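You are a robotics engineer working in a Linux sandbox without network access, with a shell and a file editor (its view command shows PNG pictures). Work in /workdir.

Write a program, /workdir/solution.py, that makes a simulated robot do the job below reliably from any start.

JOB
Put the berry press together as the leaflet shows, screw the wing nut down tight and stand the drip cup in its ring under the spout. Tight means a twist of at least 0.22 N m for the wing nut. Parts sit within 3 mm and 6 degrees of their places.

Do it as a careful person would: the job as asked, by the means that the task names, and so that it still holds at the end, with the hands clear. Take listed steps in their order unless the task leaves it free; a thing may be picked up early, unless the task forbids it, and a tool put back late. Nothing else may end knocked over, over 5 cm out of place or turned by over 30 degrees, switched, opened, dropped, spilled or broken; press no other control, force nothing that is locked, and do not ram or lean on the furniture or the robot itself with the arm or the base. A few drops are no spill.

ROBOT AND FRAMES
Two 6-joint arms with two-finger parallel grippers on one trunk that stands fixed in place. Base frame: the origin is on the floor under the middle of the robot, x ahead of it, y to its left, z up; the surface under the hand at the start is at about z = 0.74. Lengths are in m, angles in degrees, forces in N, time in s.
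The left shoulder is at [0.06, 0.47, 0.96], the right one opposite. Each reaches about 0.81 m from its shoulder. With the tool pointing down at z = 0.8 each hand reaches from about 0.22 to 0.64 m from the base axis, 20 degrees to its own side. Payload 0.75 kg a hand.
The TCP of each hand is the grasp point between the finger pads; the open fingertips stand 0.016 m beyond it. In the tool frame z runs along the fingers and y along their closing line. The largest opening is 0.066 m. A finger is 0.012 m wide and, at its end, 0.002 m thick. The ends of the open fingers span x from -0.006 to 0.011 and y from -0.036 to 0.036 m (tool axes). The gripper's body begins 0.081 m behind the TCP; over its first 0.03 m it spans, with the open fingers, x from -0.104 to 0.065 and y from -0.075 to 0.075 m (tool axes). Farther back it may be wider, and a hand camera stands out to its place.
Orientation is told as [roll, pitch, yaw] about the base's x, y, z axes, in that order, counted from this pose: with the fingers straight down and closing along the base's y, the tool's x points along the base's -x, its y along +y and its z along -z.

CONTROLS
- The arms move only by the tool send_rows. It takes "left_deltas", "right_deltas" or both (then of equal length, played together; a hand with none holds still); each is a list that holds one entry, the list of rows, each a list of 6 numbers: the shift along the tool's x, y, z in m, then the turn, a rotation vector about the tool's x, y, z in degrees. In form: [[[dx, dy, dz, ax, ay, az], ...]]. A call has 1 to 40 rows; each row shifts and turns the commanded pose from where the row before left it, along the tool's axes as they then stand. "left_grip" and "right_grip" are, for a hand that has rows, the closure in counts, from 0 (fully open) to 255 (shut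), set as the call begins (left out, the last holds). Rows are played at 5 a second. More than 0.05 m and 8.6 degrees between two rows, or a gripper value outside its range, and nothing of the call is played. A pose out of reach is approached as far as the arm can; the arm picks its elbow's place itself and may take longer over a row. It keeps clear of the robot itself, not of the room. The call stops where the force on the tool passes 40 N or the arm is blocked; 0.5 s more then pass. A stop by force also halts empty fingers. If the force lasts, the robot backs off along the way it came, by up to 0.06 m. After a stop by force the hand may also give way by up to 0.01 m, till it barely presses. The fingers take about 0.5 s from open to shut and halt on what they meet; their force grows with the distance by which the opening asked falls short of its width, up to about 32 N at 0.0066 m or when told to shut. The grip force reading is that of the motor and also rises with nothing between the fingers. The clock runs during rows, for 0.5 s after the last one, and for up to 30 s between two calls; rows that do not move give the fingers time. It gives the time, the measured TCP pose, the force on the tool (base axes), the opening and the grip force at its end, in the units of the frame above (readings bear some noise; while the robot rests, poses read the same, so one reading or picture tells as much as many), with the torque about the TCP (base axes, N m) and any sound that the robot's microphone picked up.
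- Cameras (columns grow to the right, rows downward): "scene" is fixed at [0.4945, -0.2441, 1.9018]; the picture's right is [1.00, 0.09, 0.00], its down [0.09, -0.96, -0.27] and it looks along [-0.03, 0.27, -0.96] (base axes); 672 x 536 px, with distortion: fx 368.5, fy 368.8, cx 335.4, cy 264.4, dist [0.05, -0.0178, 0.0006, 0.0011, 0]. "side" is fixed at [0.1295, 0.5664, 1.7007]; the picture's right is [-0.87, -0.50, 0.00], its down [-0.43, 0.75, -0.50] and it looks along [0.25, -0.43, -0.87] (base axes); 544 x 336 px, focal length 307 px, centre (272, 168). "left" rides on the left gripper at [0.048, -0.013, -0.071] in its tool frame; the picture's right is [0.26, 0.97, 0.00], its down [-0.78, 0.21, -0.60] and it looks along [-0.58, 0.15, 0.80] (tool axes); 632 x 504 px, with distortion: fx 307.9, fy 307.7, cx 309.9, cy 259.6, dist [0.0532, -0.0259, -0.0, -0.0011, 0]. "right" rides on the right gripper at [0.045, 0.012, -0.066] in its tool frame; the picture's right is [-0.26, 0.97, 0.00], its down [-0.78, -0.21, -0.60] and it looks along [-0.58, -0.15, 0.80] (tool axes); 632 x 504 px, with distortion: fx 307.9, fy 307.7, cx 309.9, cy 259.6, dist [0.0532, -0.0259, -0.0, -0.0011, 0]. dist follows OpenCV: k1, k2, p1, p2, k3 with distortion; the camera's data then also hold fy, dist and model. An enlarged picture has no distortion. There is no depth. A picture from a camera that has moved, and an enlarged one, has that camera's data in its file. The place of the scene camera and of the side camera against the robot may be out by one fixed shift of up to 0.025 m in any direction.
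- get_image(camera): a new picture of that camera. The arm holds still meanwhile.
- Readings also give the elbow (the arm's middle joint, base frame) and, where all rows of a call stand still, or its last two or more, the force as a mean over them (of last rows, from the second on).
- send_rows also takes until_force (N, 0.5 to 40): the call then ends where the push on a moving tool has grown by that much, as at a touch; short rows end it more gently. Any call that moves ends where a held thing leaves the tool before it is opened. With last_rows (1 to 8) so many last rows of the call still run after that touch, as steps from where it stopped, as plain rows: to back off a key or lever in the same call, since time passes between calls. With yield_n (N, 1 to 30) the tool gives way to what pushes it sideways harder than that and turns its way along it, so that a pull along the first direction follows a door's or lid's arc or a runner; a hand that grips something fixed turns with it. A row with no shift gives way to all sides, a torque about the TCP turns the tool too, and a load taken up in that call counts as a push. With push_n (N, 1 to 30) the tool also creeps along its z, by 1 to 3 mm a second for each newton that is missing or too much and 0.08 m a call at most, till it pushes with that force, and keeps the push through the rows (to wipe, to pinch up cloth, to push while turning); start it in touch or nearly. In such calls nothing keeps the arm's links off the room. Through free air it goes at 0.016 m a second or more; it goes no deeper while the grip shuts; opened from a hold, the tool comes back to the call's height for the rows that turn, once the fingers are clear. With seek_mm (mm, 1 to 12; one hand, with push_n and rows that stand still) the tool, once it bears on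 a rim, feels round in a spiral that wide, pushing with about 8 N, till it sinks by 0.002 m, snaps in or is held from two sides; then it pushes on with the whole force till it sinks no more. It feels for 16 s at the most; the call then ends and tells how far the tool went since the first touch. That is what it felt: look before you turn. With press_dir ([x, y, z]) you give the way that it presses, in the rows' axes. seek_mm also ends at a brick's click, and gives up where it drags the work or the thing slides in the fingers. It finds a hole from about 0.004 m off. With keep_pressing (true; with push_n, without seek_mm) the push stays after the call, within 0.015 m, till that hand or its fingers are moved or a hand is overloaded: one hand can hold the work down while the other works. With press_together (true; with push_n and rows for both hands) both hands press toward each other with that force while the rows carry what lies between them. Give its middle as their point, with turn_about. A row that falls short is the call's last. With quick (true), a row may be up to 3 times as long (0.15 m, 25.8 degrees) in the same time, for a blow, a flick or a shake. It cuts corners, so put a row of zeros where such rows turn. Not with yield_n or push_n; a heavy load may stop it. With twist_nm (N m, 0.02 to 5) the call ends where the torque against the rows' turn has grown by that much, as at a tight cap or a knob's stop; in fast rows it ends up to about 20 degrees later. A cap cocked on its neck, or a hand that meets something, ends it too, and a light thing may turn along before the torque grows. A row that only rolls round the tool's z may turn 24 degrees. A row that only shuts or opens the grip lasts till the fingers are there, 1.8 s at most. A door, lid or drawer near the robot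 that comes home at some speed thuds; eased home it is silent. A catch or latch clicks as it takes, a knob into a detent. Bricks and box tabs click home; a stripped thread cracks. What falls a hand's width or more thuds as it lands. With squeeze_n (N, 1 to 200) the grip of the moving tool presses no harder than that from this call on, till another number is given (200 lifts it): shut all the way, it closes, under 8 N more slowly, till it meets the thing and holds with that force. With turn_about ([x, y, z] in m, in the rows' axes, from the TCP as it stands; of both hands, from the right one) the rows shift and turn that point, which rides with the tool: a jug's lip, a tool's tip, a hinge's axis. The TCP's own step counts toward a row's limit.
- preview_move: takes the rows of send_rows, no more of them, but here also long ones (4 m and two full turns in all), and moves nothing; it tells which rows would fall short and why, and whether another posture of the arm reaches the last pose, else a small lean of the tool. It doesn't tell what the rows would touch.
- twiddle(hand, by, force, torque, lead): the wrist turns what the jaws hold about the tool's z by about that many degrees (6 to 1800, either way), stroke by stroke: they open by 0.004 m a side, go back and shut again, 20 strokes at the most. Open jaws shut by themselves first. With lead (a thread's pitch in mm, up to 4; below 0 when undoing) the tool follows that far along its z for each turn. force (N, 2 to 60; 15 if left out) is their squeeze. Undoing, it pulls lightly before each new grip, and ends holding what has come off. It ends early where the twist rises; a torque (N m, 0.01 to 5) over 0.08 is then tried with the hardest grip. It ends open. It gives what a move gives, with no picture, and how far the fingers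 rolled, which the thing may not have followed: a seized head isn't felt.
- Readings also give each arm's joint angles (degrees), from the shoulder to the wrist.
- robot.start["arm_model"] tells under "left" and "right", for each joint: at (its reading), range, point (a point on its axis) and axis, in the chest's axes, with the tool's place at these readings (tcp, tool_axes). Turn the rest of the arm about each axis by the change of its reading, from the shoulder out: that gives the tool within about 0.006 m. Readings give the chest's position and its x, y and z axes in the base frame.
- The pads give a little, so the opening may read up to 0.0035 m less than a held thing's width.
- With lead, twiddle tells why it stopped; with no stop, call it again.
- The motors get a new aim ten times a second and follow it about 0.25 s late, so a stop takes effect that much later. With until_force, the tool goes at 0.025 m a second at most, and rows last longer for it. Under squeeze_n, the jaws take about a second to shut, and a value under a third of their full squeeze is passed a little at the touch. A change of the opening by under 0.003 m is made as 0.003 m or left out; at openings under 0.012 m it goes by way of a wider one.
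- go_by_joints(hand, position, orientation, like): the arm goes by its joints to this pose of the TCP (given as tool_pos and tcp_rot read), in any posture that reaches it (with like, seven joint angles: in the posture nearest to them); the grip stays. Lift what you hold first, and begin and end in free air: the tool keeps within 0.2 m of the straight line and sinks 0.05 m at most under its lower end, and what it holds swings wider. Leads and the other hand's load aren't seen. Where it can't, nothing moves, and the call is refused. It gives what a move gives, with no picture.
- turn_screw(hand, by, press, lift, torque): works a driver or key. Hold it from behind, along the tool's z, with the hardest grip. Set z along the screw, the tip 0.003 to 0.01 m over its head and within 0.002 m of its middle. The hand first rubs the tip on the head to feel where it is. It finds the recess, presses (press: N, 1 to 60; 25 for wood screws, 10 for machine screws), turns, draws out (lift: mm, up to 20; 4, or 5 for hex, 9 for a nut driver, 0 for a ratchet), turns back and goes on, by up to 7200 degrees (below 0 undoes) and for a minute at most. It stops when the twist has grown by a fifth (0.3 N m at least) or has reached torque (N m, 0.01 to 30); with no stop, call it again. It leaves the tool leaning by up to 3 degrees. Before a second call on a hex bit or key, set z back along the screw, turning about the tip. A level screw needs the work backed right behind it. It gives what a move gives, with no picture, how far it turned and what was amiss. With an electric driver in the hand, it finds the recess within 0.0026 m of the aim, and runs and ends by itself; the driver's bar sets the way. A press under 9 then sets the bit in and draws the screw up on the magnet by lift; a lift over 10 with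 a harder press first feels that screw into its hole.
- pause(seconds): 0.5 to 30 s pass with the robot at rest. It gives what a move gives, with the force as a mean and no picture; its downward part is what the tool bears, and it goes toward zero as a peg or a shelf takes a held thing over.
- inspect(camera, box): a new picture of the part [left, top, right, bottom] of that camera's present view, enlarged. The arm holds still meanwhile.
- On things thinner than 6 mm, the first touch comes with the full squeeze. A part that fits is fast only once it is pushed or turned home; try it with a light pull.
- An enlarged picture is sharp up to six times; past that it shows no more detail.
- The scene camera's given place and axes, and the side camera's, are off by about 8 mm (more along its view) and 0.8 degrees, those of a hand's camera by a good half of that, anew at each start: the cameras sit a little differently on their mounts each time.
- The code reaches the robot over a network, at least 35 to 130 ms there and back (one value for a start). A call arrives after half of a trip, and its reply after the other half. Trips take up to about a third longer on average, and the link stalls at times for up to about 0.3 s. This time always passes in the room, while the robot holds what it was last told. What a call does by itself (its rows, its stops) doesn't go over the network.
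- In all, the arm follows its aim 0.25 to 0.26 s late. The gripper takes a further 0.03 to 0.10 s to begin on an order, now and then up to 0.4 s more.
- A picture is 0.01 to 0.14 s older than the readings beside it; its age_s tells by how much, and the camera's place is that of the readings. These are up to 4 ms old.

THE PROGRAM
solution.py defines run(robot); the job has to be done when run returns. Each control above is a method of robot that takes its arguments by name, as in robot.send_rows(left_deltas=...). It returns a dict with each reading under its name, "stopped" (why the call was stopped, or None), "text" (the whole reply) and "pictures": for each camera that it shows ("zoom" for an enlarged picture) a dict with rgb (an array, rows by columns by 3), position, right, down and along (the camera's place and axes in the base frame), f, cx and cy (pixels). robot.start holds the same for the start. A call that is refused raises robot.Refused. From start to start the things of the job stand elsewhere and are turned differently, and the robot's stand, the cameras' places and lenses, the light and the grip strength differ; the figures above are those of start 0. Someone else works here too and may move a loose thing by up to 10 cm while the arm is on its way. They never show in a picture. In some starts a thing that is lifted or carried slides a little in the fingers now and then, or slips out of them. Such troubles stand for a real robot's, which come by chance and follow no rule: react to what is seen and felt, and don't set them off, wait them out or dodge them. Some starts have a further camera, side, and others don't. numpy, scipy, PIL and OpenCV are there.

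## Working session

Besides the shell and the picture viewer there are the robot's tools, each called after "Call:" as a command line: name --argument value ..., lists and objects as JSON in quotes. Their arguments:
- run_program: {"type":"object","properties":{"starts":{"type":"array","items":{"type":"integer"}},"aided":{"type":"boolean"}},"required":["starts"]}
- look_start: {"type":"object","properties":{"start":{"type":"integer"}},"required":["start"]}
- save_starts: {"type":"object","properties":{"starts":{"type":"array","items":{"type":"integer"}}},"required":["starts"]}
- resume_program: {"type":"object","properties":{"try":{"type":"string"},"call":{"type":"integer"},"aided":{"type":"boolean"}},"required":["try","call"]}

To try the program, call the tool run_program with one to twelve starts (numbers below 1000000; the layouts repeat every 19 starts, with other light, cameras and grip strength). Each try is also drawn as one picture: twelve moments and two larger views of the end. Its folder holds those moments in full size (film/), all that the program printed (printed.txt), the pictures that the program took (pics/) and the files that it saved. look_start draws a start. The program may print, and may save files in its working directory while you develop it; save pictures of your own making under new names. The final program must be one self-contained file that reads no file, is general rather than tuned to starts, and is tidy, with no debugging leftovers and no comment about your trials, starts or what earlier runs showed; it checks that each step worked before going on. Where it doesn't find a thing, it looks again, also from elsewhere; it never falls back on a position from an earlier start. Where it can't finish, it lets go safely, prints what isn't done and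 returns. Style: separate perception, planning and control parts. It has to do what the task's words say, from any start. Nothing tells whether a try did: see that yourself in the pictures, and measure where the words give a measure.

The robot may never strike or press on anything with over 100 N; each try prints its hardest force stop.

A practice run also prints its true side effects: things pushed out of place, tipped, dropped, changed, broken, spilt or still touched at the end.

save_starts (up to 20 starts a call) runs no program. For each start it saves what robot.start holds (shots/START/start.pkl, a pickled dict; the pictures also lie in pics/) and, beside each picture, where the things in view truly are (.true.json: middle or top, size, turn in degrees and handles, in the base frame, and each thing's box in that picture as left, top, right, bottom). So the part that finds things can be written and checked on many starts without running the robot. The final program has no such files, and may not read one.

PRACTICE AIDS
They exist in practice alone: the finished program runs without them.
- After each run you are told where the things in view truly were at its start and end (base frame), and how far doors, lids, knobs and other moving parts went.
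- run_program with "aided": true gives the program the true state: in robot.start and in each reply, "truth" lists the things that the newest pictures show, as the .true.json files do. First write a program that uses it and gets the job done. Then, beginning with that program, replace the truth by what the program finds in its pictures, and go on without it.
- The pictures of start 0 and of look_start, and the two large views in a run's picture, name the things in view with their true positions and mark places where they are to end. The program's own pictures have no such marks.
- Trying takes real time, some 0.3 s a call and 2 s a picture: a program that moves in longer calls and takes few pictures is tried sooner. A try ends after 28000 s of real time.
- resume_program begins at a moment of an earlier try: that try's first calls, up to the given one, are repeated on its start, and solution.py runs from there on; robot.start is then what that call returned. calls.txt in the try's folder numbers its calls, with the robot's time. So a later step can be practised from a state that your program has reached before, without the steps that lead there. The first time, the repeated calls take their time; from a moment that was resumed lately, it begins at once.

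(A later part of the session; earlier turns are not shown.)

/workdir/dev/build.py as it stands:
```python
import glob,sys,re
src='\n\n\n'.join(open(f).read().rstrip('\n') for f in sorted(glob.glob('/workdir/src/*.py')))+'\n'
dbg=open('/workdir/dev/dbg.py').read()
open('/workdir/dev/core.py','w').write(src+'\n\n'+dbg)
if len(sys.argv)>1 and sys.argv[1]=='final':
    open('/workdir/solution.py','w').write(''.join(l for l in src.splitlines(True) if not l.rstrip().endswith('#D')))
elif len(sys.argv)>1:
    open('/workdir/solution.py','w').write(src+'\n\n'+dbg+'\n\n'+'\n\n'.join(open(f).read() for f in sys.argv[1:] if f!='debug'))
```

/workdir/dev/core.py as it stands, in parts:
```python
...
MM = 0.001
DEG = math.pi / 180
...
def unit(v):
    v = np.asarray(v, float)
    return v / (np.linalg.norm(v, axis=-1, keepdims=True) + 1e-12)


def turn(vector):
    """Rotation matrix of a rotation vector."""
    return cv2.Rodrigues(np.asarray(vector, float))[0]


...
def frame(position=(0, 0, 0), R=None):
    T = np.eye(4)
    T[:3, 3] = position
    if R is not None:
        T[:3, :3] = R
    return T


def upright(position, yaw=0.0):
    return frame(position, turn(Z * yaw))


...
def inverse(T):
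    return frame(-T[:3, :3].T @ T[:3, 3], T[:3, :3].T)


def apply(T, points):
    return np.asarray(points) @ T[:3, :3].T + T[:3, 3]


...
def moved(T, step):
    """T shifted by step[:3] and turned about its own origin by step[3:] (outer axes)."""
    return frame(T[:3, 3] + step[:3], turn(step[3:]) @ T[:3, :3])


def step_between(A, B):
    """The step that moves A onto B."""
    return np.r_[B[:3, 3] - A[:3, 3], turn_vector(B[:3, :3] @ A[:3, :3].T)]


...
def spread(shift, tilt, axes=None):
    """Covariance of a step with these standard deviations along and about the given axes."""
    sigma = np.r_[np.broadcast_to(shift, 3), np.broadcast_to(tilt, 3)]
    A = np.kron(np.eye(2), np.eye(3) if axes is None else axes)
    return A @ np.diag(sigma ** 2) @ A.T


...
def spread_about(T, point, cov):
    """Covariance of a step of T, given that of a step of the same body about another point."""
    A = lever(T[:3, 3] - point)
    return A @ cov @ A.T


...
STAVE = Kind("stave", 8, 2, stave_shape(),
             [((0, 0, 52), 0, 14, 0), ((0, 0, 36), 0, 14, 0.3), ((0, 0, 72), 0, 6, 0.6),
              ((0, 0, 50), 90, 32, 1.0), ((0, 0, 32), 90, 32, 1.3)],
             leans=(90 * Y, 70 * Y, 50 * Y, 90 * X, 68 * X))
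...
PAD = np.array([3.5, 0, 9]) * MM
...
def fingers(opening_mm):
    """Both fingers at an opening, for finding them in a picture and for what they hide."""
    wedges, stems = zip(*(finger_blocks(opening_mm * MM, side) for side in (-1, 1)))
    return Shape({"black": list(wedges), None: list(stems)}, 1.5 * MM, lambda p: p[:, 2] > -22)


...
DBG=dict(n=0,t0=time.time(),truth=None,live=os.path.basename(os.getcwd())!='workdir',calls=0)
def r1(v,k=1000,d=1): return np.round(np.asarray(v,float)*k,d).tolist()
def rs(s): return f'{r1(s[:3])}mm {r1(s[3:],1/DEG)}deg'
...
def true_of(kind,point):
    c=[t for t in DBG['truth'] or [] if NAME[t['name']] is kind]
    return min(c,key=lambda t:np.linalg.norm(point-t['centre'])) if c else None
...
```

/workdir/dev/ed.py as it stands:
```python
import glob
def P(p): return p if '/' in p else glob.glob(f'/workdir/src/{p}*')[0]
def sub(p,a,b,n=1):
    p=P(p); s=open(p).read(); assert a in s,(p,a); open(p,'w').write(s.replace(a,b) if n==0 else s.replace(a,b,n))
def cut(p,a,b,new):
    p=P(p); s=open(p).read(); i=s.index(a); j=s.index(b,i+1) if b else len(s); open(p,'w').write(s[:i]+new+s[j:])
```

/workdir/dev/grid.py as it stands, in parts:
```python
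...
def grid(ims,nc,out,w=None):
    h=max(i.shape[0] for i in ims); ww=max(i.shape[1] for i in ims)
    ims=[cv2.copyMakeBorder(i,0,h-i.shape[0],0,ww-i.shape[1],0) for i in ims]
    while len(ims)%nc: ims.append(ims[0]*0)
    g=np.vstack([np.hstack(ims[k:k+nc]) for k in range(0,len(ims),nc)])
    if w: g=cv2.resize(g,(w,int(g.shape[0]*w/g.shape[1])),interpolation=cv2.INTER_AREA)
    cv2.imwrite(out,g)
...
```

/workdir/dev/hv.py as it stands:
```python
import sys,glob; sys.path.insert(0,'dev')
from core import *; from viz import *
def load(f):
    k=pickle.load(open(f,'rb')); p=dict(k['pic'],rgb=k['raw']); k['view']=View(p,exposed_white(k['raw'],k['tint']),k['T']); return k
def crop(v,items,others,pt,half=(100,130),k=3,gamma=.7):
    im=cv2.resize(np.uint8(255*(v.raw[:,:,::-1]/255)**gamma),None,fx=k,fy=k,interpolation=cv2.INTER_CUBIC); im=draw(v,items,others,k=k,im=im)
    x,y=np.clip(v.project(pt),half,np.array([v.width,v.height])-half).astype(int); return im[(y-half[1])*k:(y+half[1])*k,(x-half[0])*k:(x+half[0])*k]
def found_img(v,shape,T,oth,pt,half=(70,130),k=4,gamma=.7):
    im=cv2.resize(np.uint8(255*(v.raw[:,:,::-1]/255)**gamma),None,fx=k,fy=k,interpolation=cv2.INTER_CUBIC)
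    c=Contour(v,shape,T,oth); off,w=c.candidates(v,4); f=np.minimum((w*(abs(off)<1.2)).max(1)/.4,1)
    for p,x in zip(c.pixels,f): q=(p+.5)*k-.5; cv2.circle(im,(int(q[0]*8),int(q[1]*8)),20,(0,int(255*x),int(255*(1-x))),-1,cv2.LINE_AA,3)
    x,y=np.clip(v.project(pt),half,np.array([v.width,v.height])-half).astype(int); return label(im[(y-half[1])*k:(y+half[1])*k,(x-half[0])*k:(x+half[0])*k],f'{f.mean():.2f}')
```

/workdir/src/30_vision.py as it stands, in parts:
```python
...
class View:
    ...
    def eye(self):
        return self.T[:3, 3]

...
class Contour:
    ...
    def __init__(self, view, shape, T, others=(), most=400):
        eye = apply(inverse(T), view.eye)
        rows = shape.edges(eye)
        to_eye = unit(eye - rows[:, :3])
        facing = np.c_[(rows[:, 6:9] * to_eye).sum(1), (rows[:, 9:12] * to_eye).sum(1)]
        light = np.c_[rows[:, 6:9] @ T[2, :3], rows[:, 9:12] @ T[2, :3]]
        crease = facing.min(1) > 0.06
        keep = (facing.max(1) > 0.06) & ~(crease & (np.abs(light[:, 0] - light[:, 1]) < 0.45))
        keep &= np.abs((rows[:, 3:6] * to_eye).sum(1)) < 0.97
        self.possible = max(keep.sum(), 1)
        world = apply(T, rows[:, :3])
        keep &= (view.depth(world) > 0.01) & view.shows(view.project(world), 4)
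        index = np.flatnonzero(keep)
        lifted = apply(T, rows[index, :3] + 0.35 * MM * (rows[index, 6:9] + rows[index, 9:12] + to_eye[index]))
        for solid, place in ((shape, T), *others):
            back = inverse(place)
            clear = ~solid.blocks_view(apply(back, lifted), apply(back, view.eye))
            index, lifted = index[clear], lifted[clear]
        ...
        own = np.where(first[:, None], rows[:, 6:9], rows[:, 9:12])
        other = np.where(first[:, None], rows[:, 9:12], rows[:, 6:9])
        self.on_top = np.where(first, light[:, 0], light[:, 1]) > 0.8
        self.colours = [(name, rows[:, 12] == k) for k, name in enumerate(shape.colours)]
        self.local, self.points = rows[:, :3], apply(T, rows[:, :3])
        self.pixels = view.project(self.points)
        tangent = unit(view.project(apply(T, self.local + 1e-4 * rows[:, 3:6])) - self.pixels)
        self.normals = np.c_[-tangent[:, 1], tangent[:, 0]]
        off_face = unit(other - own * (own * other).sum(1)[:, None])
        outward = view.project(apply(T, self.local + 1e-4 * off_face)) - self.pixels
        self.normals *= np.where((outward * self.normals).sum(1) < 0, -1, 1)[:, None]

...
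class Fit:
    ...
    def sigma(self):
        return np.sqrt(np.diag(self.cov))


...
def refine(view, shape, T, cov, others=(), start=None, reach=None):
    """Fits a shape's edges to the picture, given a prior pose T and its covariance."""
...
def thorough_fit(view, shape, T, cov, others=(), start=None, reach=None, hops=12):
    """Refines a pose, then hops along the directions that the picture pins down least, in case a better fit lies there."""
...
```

View /tmp/v.jpg

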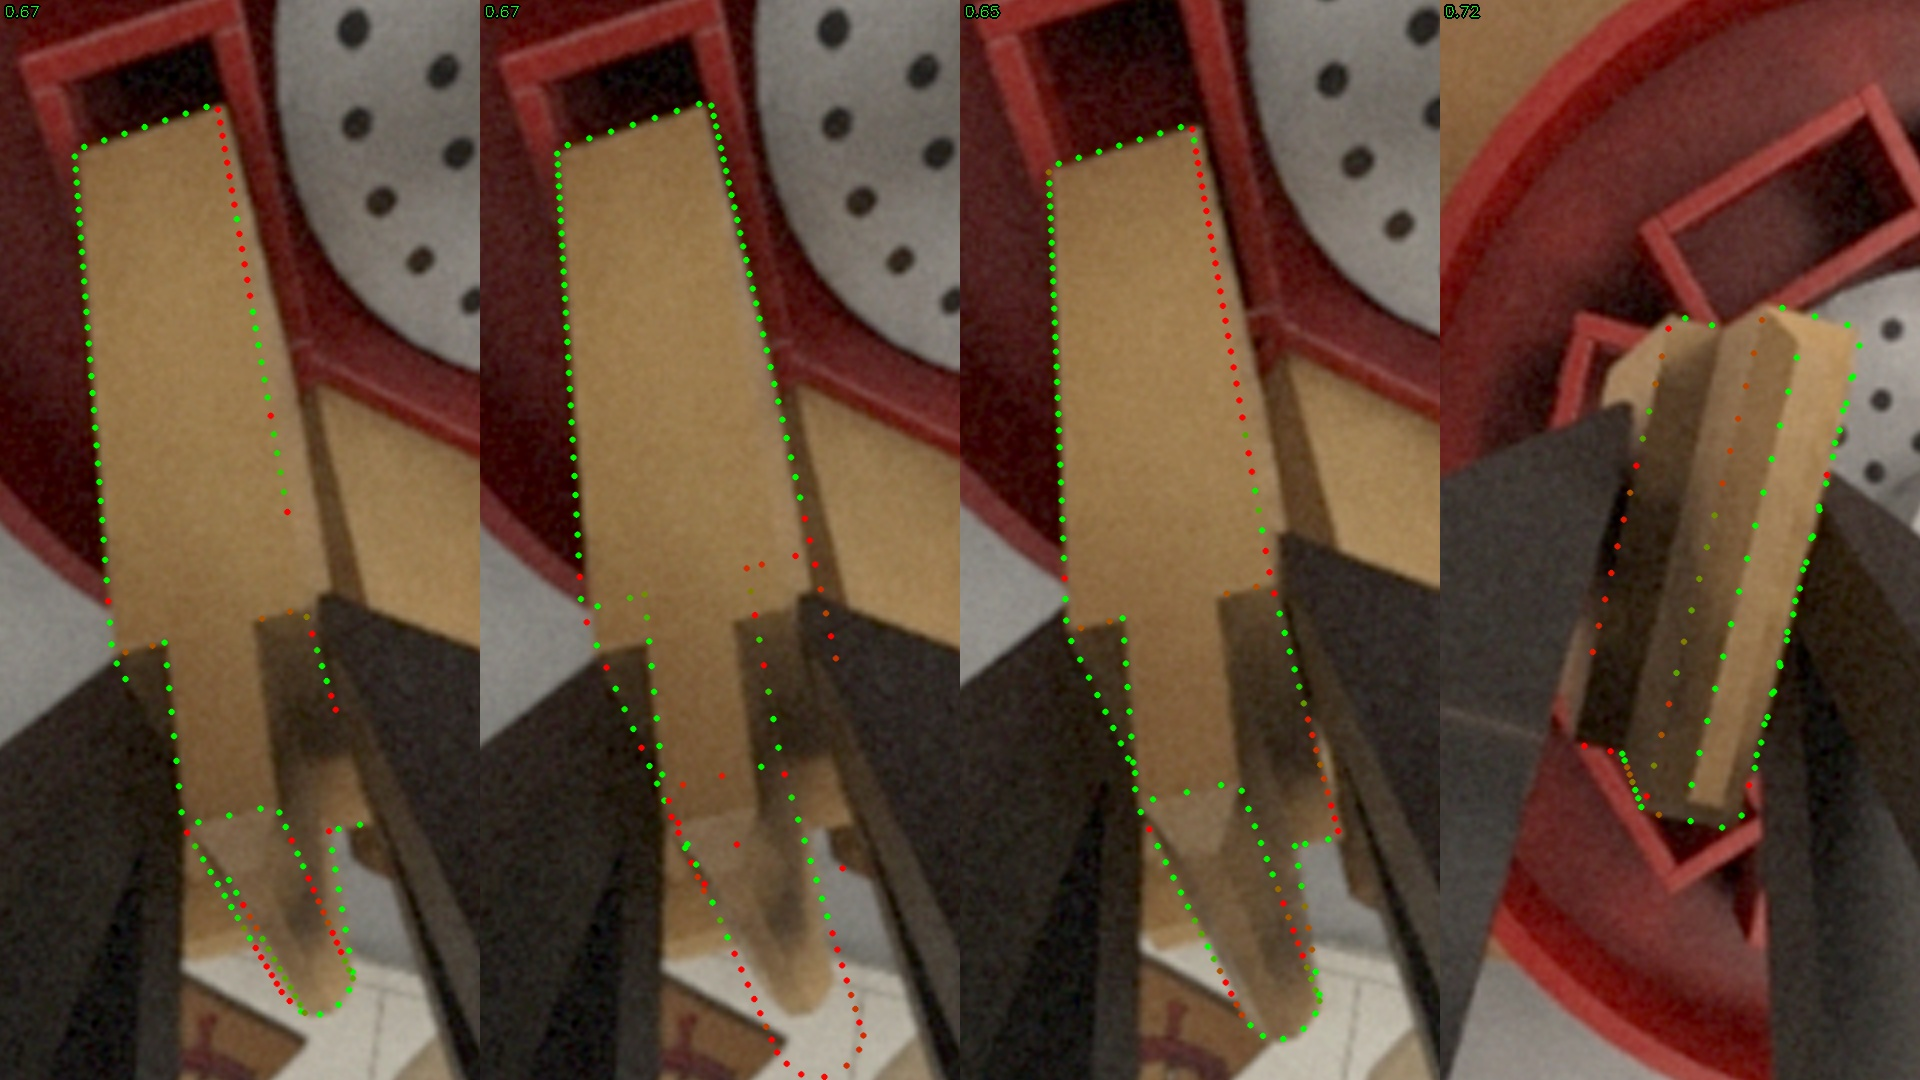

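```bash
cd /workdir; python3 - <<'E'
import sys; sys.path.insert(0,'/workdir/dev')
from ed import *
sub('30','''        crease = facing.min(1) > 0.06
        keep = (facing.max(1) > 0.06) & ~(crease & (np.abs(light[:, 0] - light[:, 1]) < 0.45))
''','''        crease = facing.min(1) > 0
        faint = (np.abs(light[:, 0] - light[:, 1]) < 0.45) | (facing.min(1) < 0.06)
        keep = (facing.max(1) > 0) & ~(crease & faint)
''')
sub('30','''        off_face = unit(other - own * (own * other).sum(1)[:, None])
''','''        off_face = other + own * np.where(self.crease, -(own * other).sum(1), 1)[:, None]
''')
E
python3 dev/build.py; cat > dev/t.py <<'E'
import sys; sys.path.insert(0,'dev')
from hv import *
ims=[]; rnd=np.random.default_rng(1)
for f in ['k0076_hover','k0079_low','k0084_seated','k0104_hover','k0107_low','k0112_sought']:
    k=load(f'runs/015_start1/{f}.pkl'); v=k['view']; DBG['truth']=k['truth']; t=true_of(STAVE,apply(k['P'],STAVE.shape.middle))
    Pt=upright([.439,.019,.738],-90*DEG); mid=apply(k['press']@inverse(Pt),t['centre']); R=k['press'][:3,:3]@turn(Z*(t['yaw']+90)*DEG)
    T0=frame(mid-R@STAVE.shape.middle,R); oth=[(fingers(13),k['pose'])]; print(f,t['tilt'])
    for j in range(5):
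        T=moved(T0,np.r_[k['pose'][:3,:3]@(rnd.normal(0,MM,3)*[3,.7,3]),0,0,0]*(j>0)); t0=time.time()
        cov=spread_about(T,apply(k['pose'],PAD),spread((3*MM,1*MM,3*MM),(1*DEG,3*DEG,1*DEG),k['pose'][:3,:3]))
        fit=thorough_fit(v,STAVE.shape,T,cov,oth)
        print('  ',round(fit.quality,2),round(fit.merit,2),rs(step_between(np.eye(4),inverse(T0)@fit.T)),r1(fit.sigma()[:3],d=2),round(time.time()-t0,2))
E
OMP_NUM_THREADS=1 python3 dev/t.py; OMP_NUM_THREADS=1 python3 dev/det.py "[0,3,7,10]"
```

```text
k0076_hover 0
   0.72 0.72 [0.4, -1.2, -1.6]mm [-0.4, 0.5, 0.5]deg [0.19, 0.8, 0.3] 0.12
   0.71 0.7 [0.5, -0.7, -1.7]mm [-0.1, 0.4, 0.5]deg [0.19, 0.78, 0.3] 0.12
   0.73 0.73 [0.5, -1.2, -1.7]mm [-0.5, 0.4, 0.5]deg [0.2, 0.88, 0.35] 0.12
   0.72 0.72 [0.5, -0.6, -1.6]mm [0.0, 0.4, 0.4]deg [0.18, 0.74, 0.28] 0.12
   0.73 0.72 [0.4, -1.0, -1.6]mm [-0.3, 0.5, 0.4]deg [0.19, 0.79, 0.3] 0.12
k0079_low 1
   0.71 0.71 [-0.2, -1.7, -1.7]mm [-1.5, 1.2, 0.5]deg [0.2, 1.01, 0.44] 0.12
   0.71 0.71 [-0.2, -1.4, -1.6]mm [-1.3, 1.2, 0.5]deg [0.18, 0.75, 0.28] 0.12
   0.72 0.71 [-0.3, -1.6, -2.0]mm [-1.3, 1.2, 0.5]deg [0.21, 0.77, 0.39] 0.12
   0.71 0.7 [-0.2, -1.3, -1.6]mm [-1.1, 1.2, 0.5]deg [0.18, 0.75, 0.28] 0.11
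   0.71 0.71 [-0.2, -1.4, -1.6]mm [-1.3, 1.2, 0.5]deg [0.18, 0.75, 0.28] 0.12
k0084_seated 2
   0.75 0.75 [-0.5, -2.1, -1.0]mm [-1.1, 1.5, -0.3]deg [0.2, 0.73, 0.27] 0.11
   0.75 0.74 [-0.5, -2.3, -1.0]mm [-1.3, 1.5, -0.2]deg [0.2, 0.74, 0.27] 0.11
   0.75 0.75 [-0.4, -2.1, -1.0]mm [-1.1, 1.5, -0.3]deg [0.2, 0.74, 0.27] 0.11
   0.75 0.75 [-0.4, -2.1, -1.0]mm [-1.1, 1.5, -0.2]deg [0.2, 0.74, 0.27] 0.1
   0.75 0.75 [-0.4, -2.1, -1.0]mm [-1.1, 1.5, -0.3]deg [0.2, 0.74, 0.27] 0.11
k0104_hover 3
   0.73 0.72 [-0.1, 4.4, -0.4]mm [4.5, -0.4, -0.5]deg [0.34, 0.28, 0.29] 0.14
   0.73 0.72 [-0.1, 4.4, -0.4]mm [4.5, -0.4, -0.5]deg [0.34, 0.28, 0.29] 0.15
   0.73 0.72 [-0.1, 4.4, -0.4]mm [4.5, -0.4, -0.5]deg [0.34, 0.28, 0.29] 0.15
   0.74 0.72 [-0.2, 4.6, -2.8]mm [6.9, -0.8, 0.1]deg [0.34, 0.29, 0.39] 0.13
   0.72 0.72 [-0.1, 4.8, -0.3]mm [4.6, -0.4, -0.6]deg [0.31, 0.26, 0.29] 0.13
k0107_low 6
   0.76 0.73 [0.1, 2.7, -0.9]mm [6.3, -2.0, 0.9]deg [0.16, 0.13, 0.27] 0.2
   0.76 0.73 [0.1, 2.7, -0.9]mm [6.3, -2.0, 0.9]deg [0.16, 0.13, 0.27] 0.21
   0.76 0.72 [0.1, 2.8, -0.8]mm [6.2, -2.0, 0.9]deg [0.16, 0.13, 0.27] 0.2
   0.76 0.72 [0.1, 2.8, -0.8]mm [6.3, -2.0, 0.9]deg [0.16, 0.13, 0.27] 0.22
   0.75 0.72 [0.6, 5.8, 0.2]mm [7.5, -2.2, -0.1]deg [0.33, 0.27, 0.3] 0.2
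k0112_sought 1
   0.73 0.72 [0.3, 2.4, -1.5]mm [3.9, -1.1, -0.2]deg [0.31, 0.25, 0.46] 0.15
   0.73 0.72 [0.3, 2.1, -0.4]mm [2.8, -0.9, -0.4]deg [0.32, 0.26, 0.29] 0.19
   0.73 0.72 [0.2, 2.1, -0.5]mm [2.9, -0.9, -0.3]deg [0.32, 0.25, 0.31] 0.18
   0.73 0.71 [0.3, 2.3, -1.3]mm [3.8, -1.1, -0.2]deg [0.32, 0.26, 0.44] 0.2
   0.72 0.71 [0.3, 2.3, -1.7]mm [4.1, -1.1, -0.2]deg [0.31, 0.25, 0.48] 0.19
25s 0 3 16 basket stave@[0.289, 0.254] e[0. 0. 0.] tilt 4/0 yaw 7 m0.80
26s 3 3 16 basket stave@[0.414, 0.173] e[ 8. 26.  2.] tilt 55/57 yaw 0 m0.75
23s 7 3 16 basket stave@[0.245, 0.394] e[-0.  5. -7.] tilt 2/0 yaw 3 m0.83|basket stave@[0.523, 0.07] e[-1. -2.  3.] tilt 88/90 yaw 0 m0.93
27s 10 3 16 basket stave@[0.501, 0.243] e[ 2.  4. 14.] tilt 50/71 yaw 0 m0.89
```

```bash
cd /workdir; cat > dev/t.py <<'E'
import sys; sys.path.insert(0,'dev')
from hv import *
ims=[]
for f,st in [('k0104_hover',[-1.2, 1.0, -1.3,3.2, 0.2, -0.5]),('k0104_hover',[-0.1, 4.4, -0.4,4.5, -0.4, -0.5]),('k0112_sought',[-0.8, -1.3, -1.4,1.5, -0.3, -0.2]),('k0112_sought',[0.3, 2.1, -0.4,2.8, -0.9, -0.4])]:
    k=load(f'runs/015_start1/{f}.pkl'); v=k['view']; DBG['truth']=k['truth']; t=true_of(STAVE,apply(k['P'],STAVE.shape.middle))
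    Pt=upright([.439,.019,.738],-90*DEG); mid=apply(k['press']@inverse(Pt),t['centre']); R=k['press'][:3,:3]@turn(Z*(t['yaw']+90)*DEG)
    T0=frame(mid-R@STAVE.shape.middle,R); oth=[(fingers(13),k['pose'])]
    T=T0@moved(np.eye(4),np.r_[np.array(st[:3])*MM,np.array(st[3:])*DEG])
    cov=spread_about(T,apply(k['pose'],PAD),spread((3*MM,1*MM,3*MM),(1*DEG,3*DEG,1*DEG),k['pose'][:3,:3]))
    fit=refine(v,STAVE.shape,T,cov,oth,reach=4); print(rs(step_between(np.eye(4),inverse(T0)@fit.T)))
    ims.append(found_img(v,STAVE.shape,fit.T,oth,mid,half=(60,135)))
grid(ims,4,'/tmp/v.jpg')
E
OMP_NUM_THREADS=1 python3 dev/t.py
```

```text
[-0.7, 1.0, -1.6]mm [3.5, -0.2, 0.6]deg
[-0.1, 4.6, -0.4]mm [4.6, -0.4, -0.6]deg
[-0.4, -1.3, -1.6]mm [1.7, -0.6, 1.0]deg
[0.3, 2.2, -0.3]mm [2.8, -0.9, -0.6]deg
```

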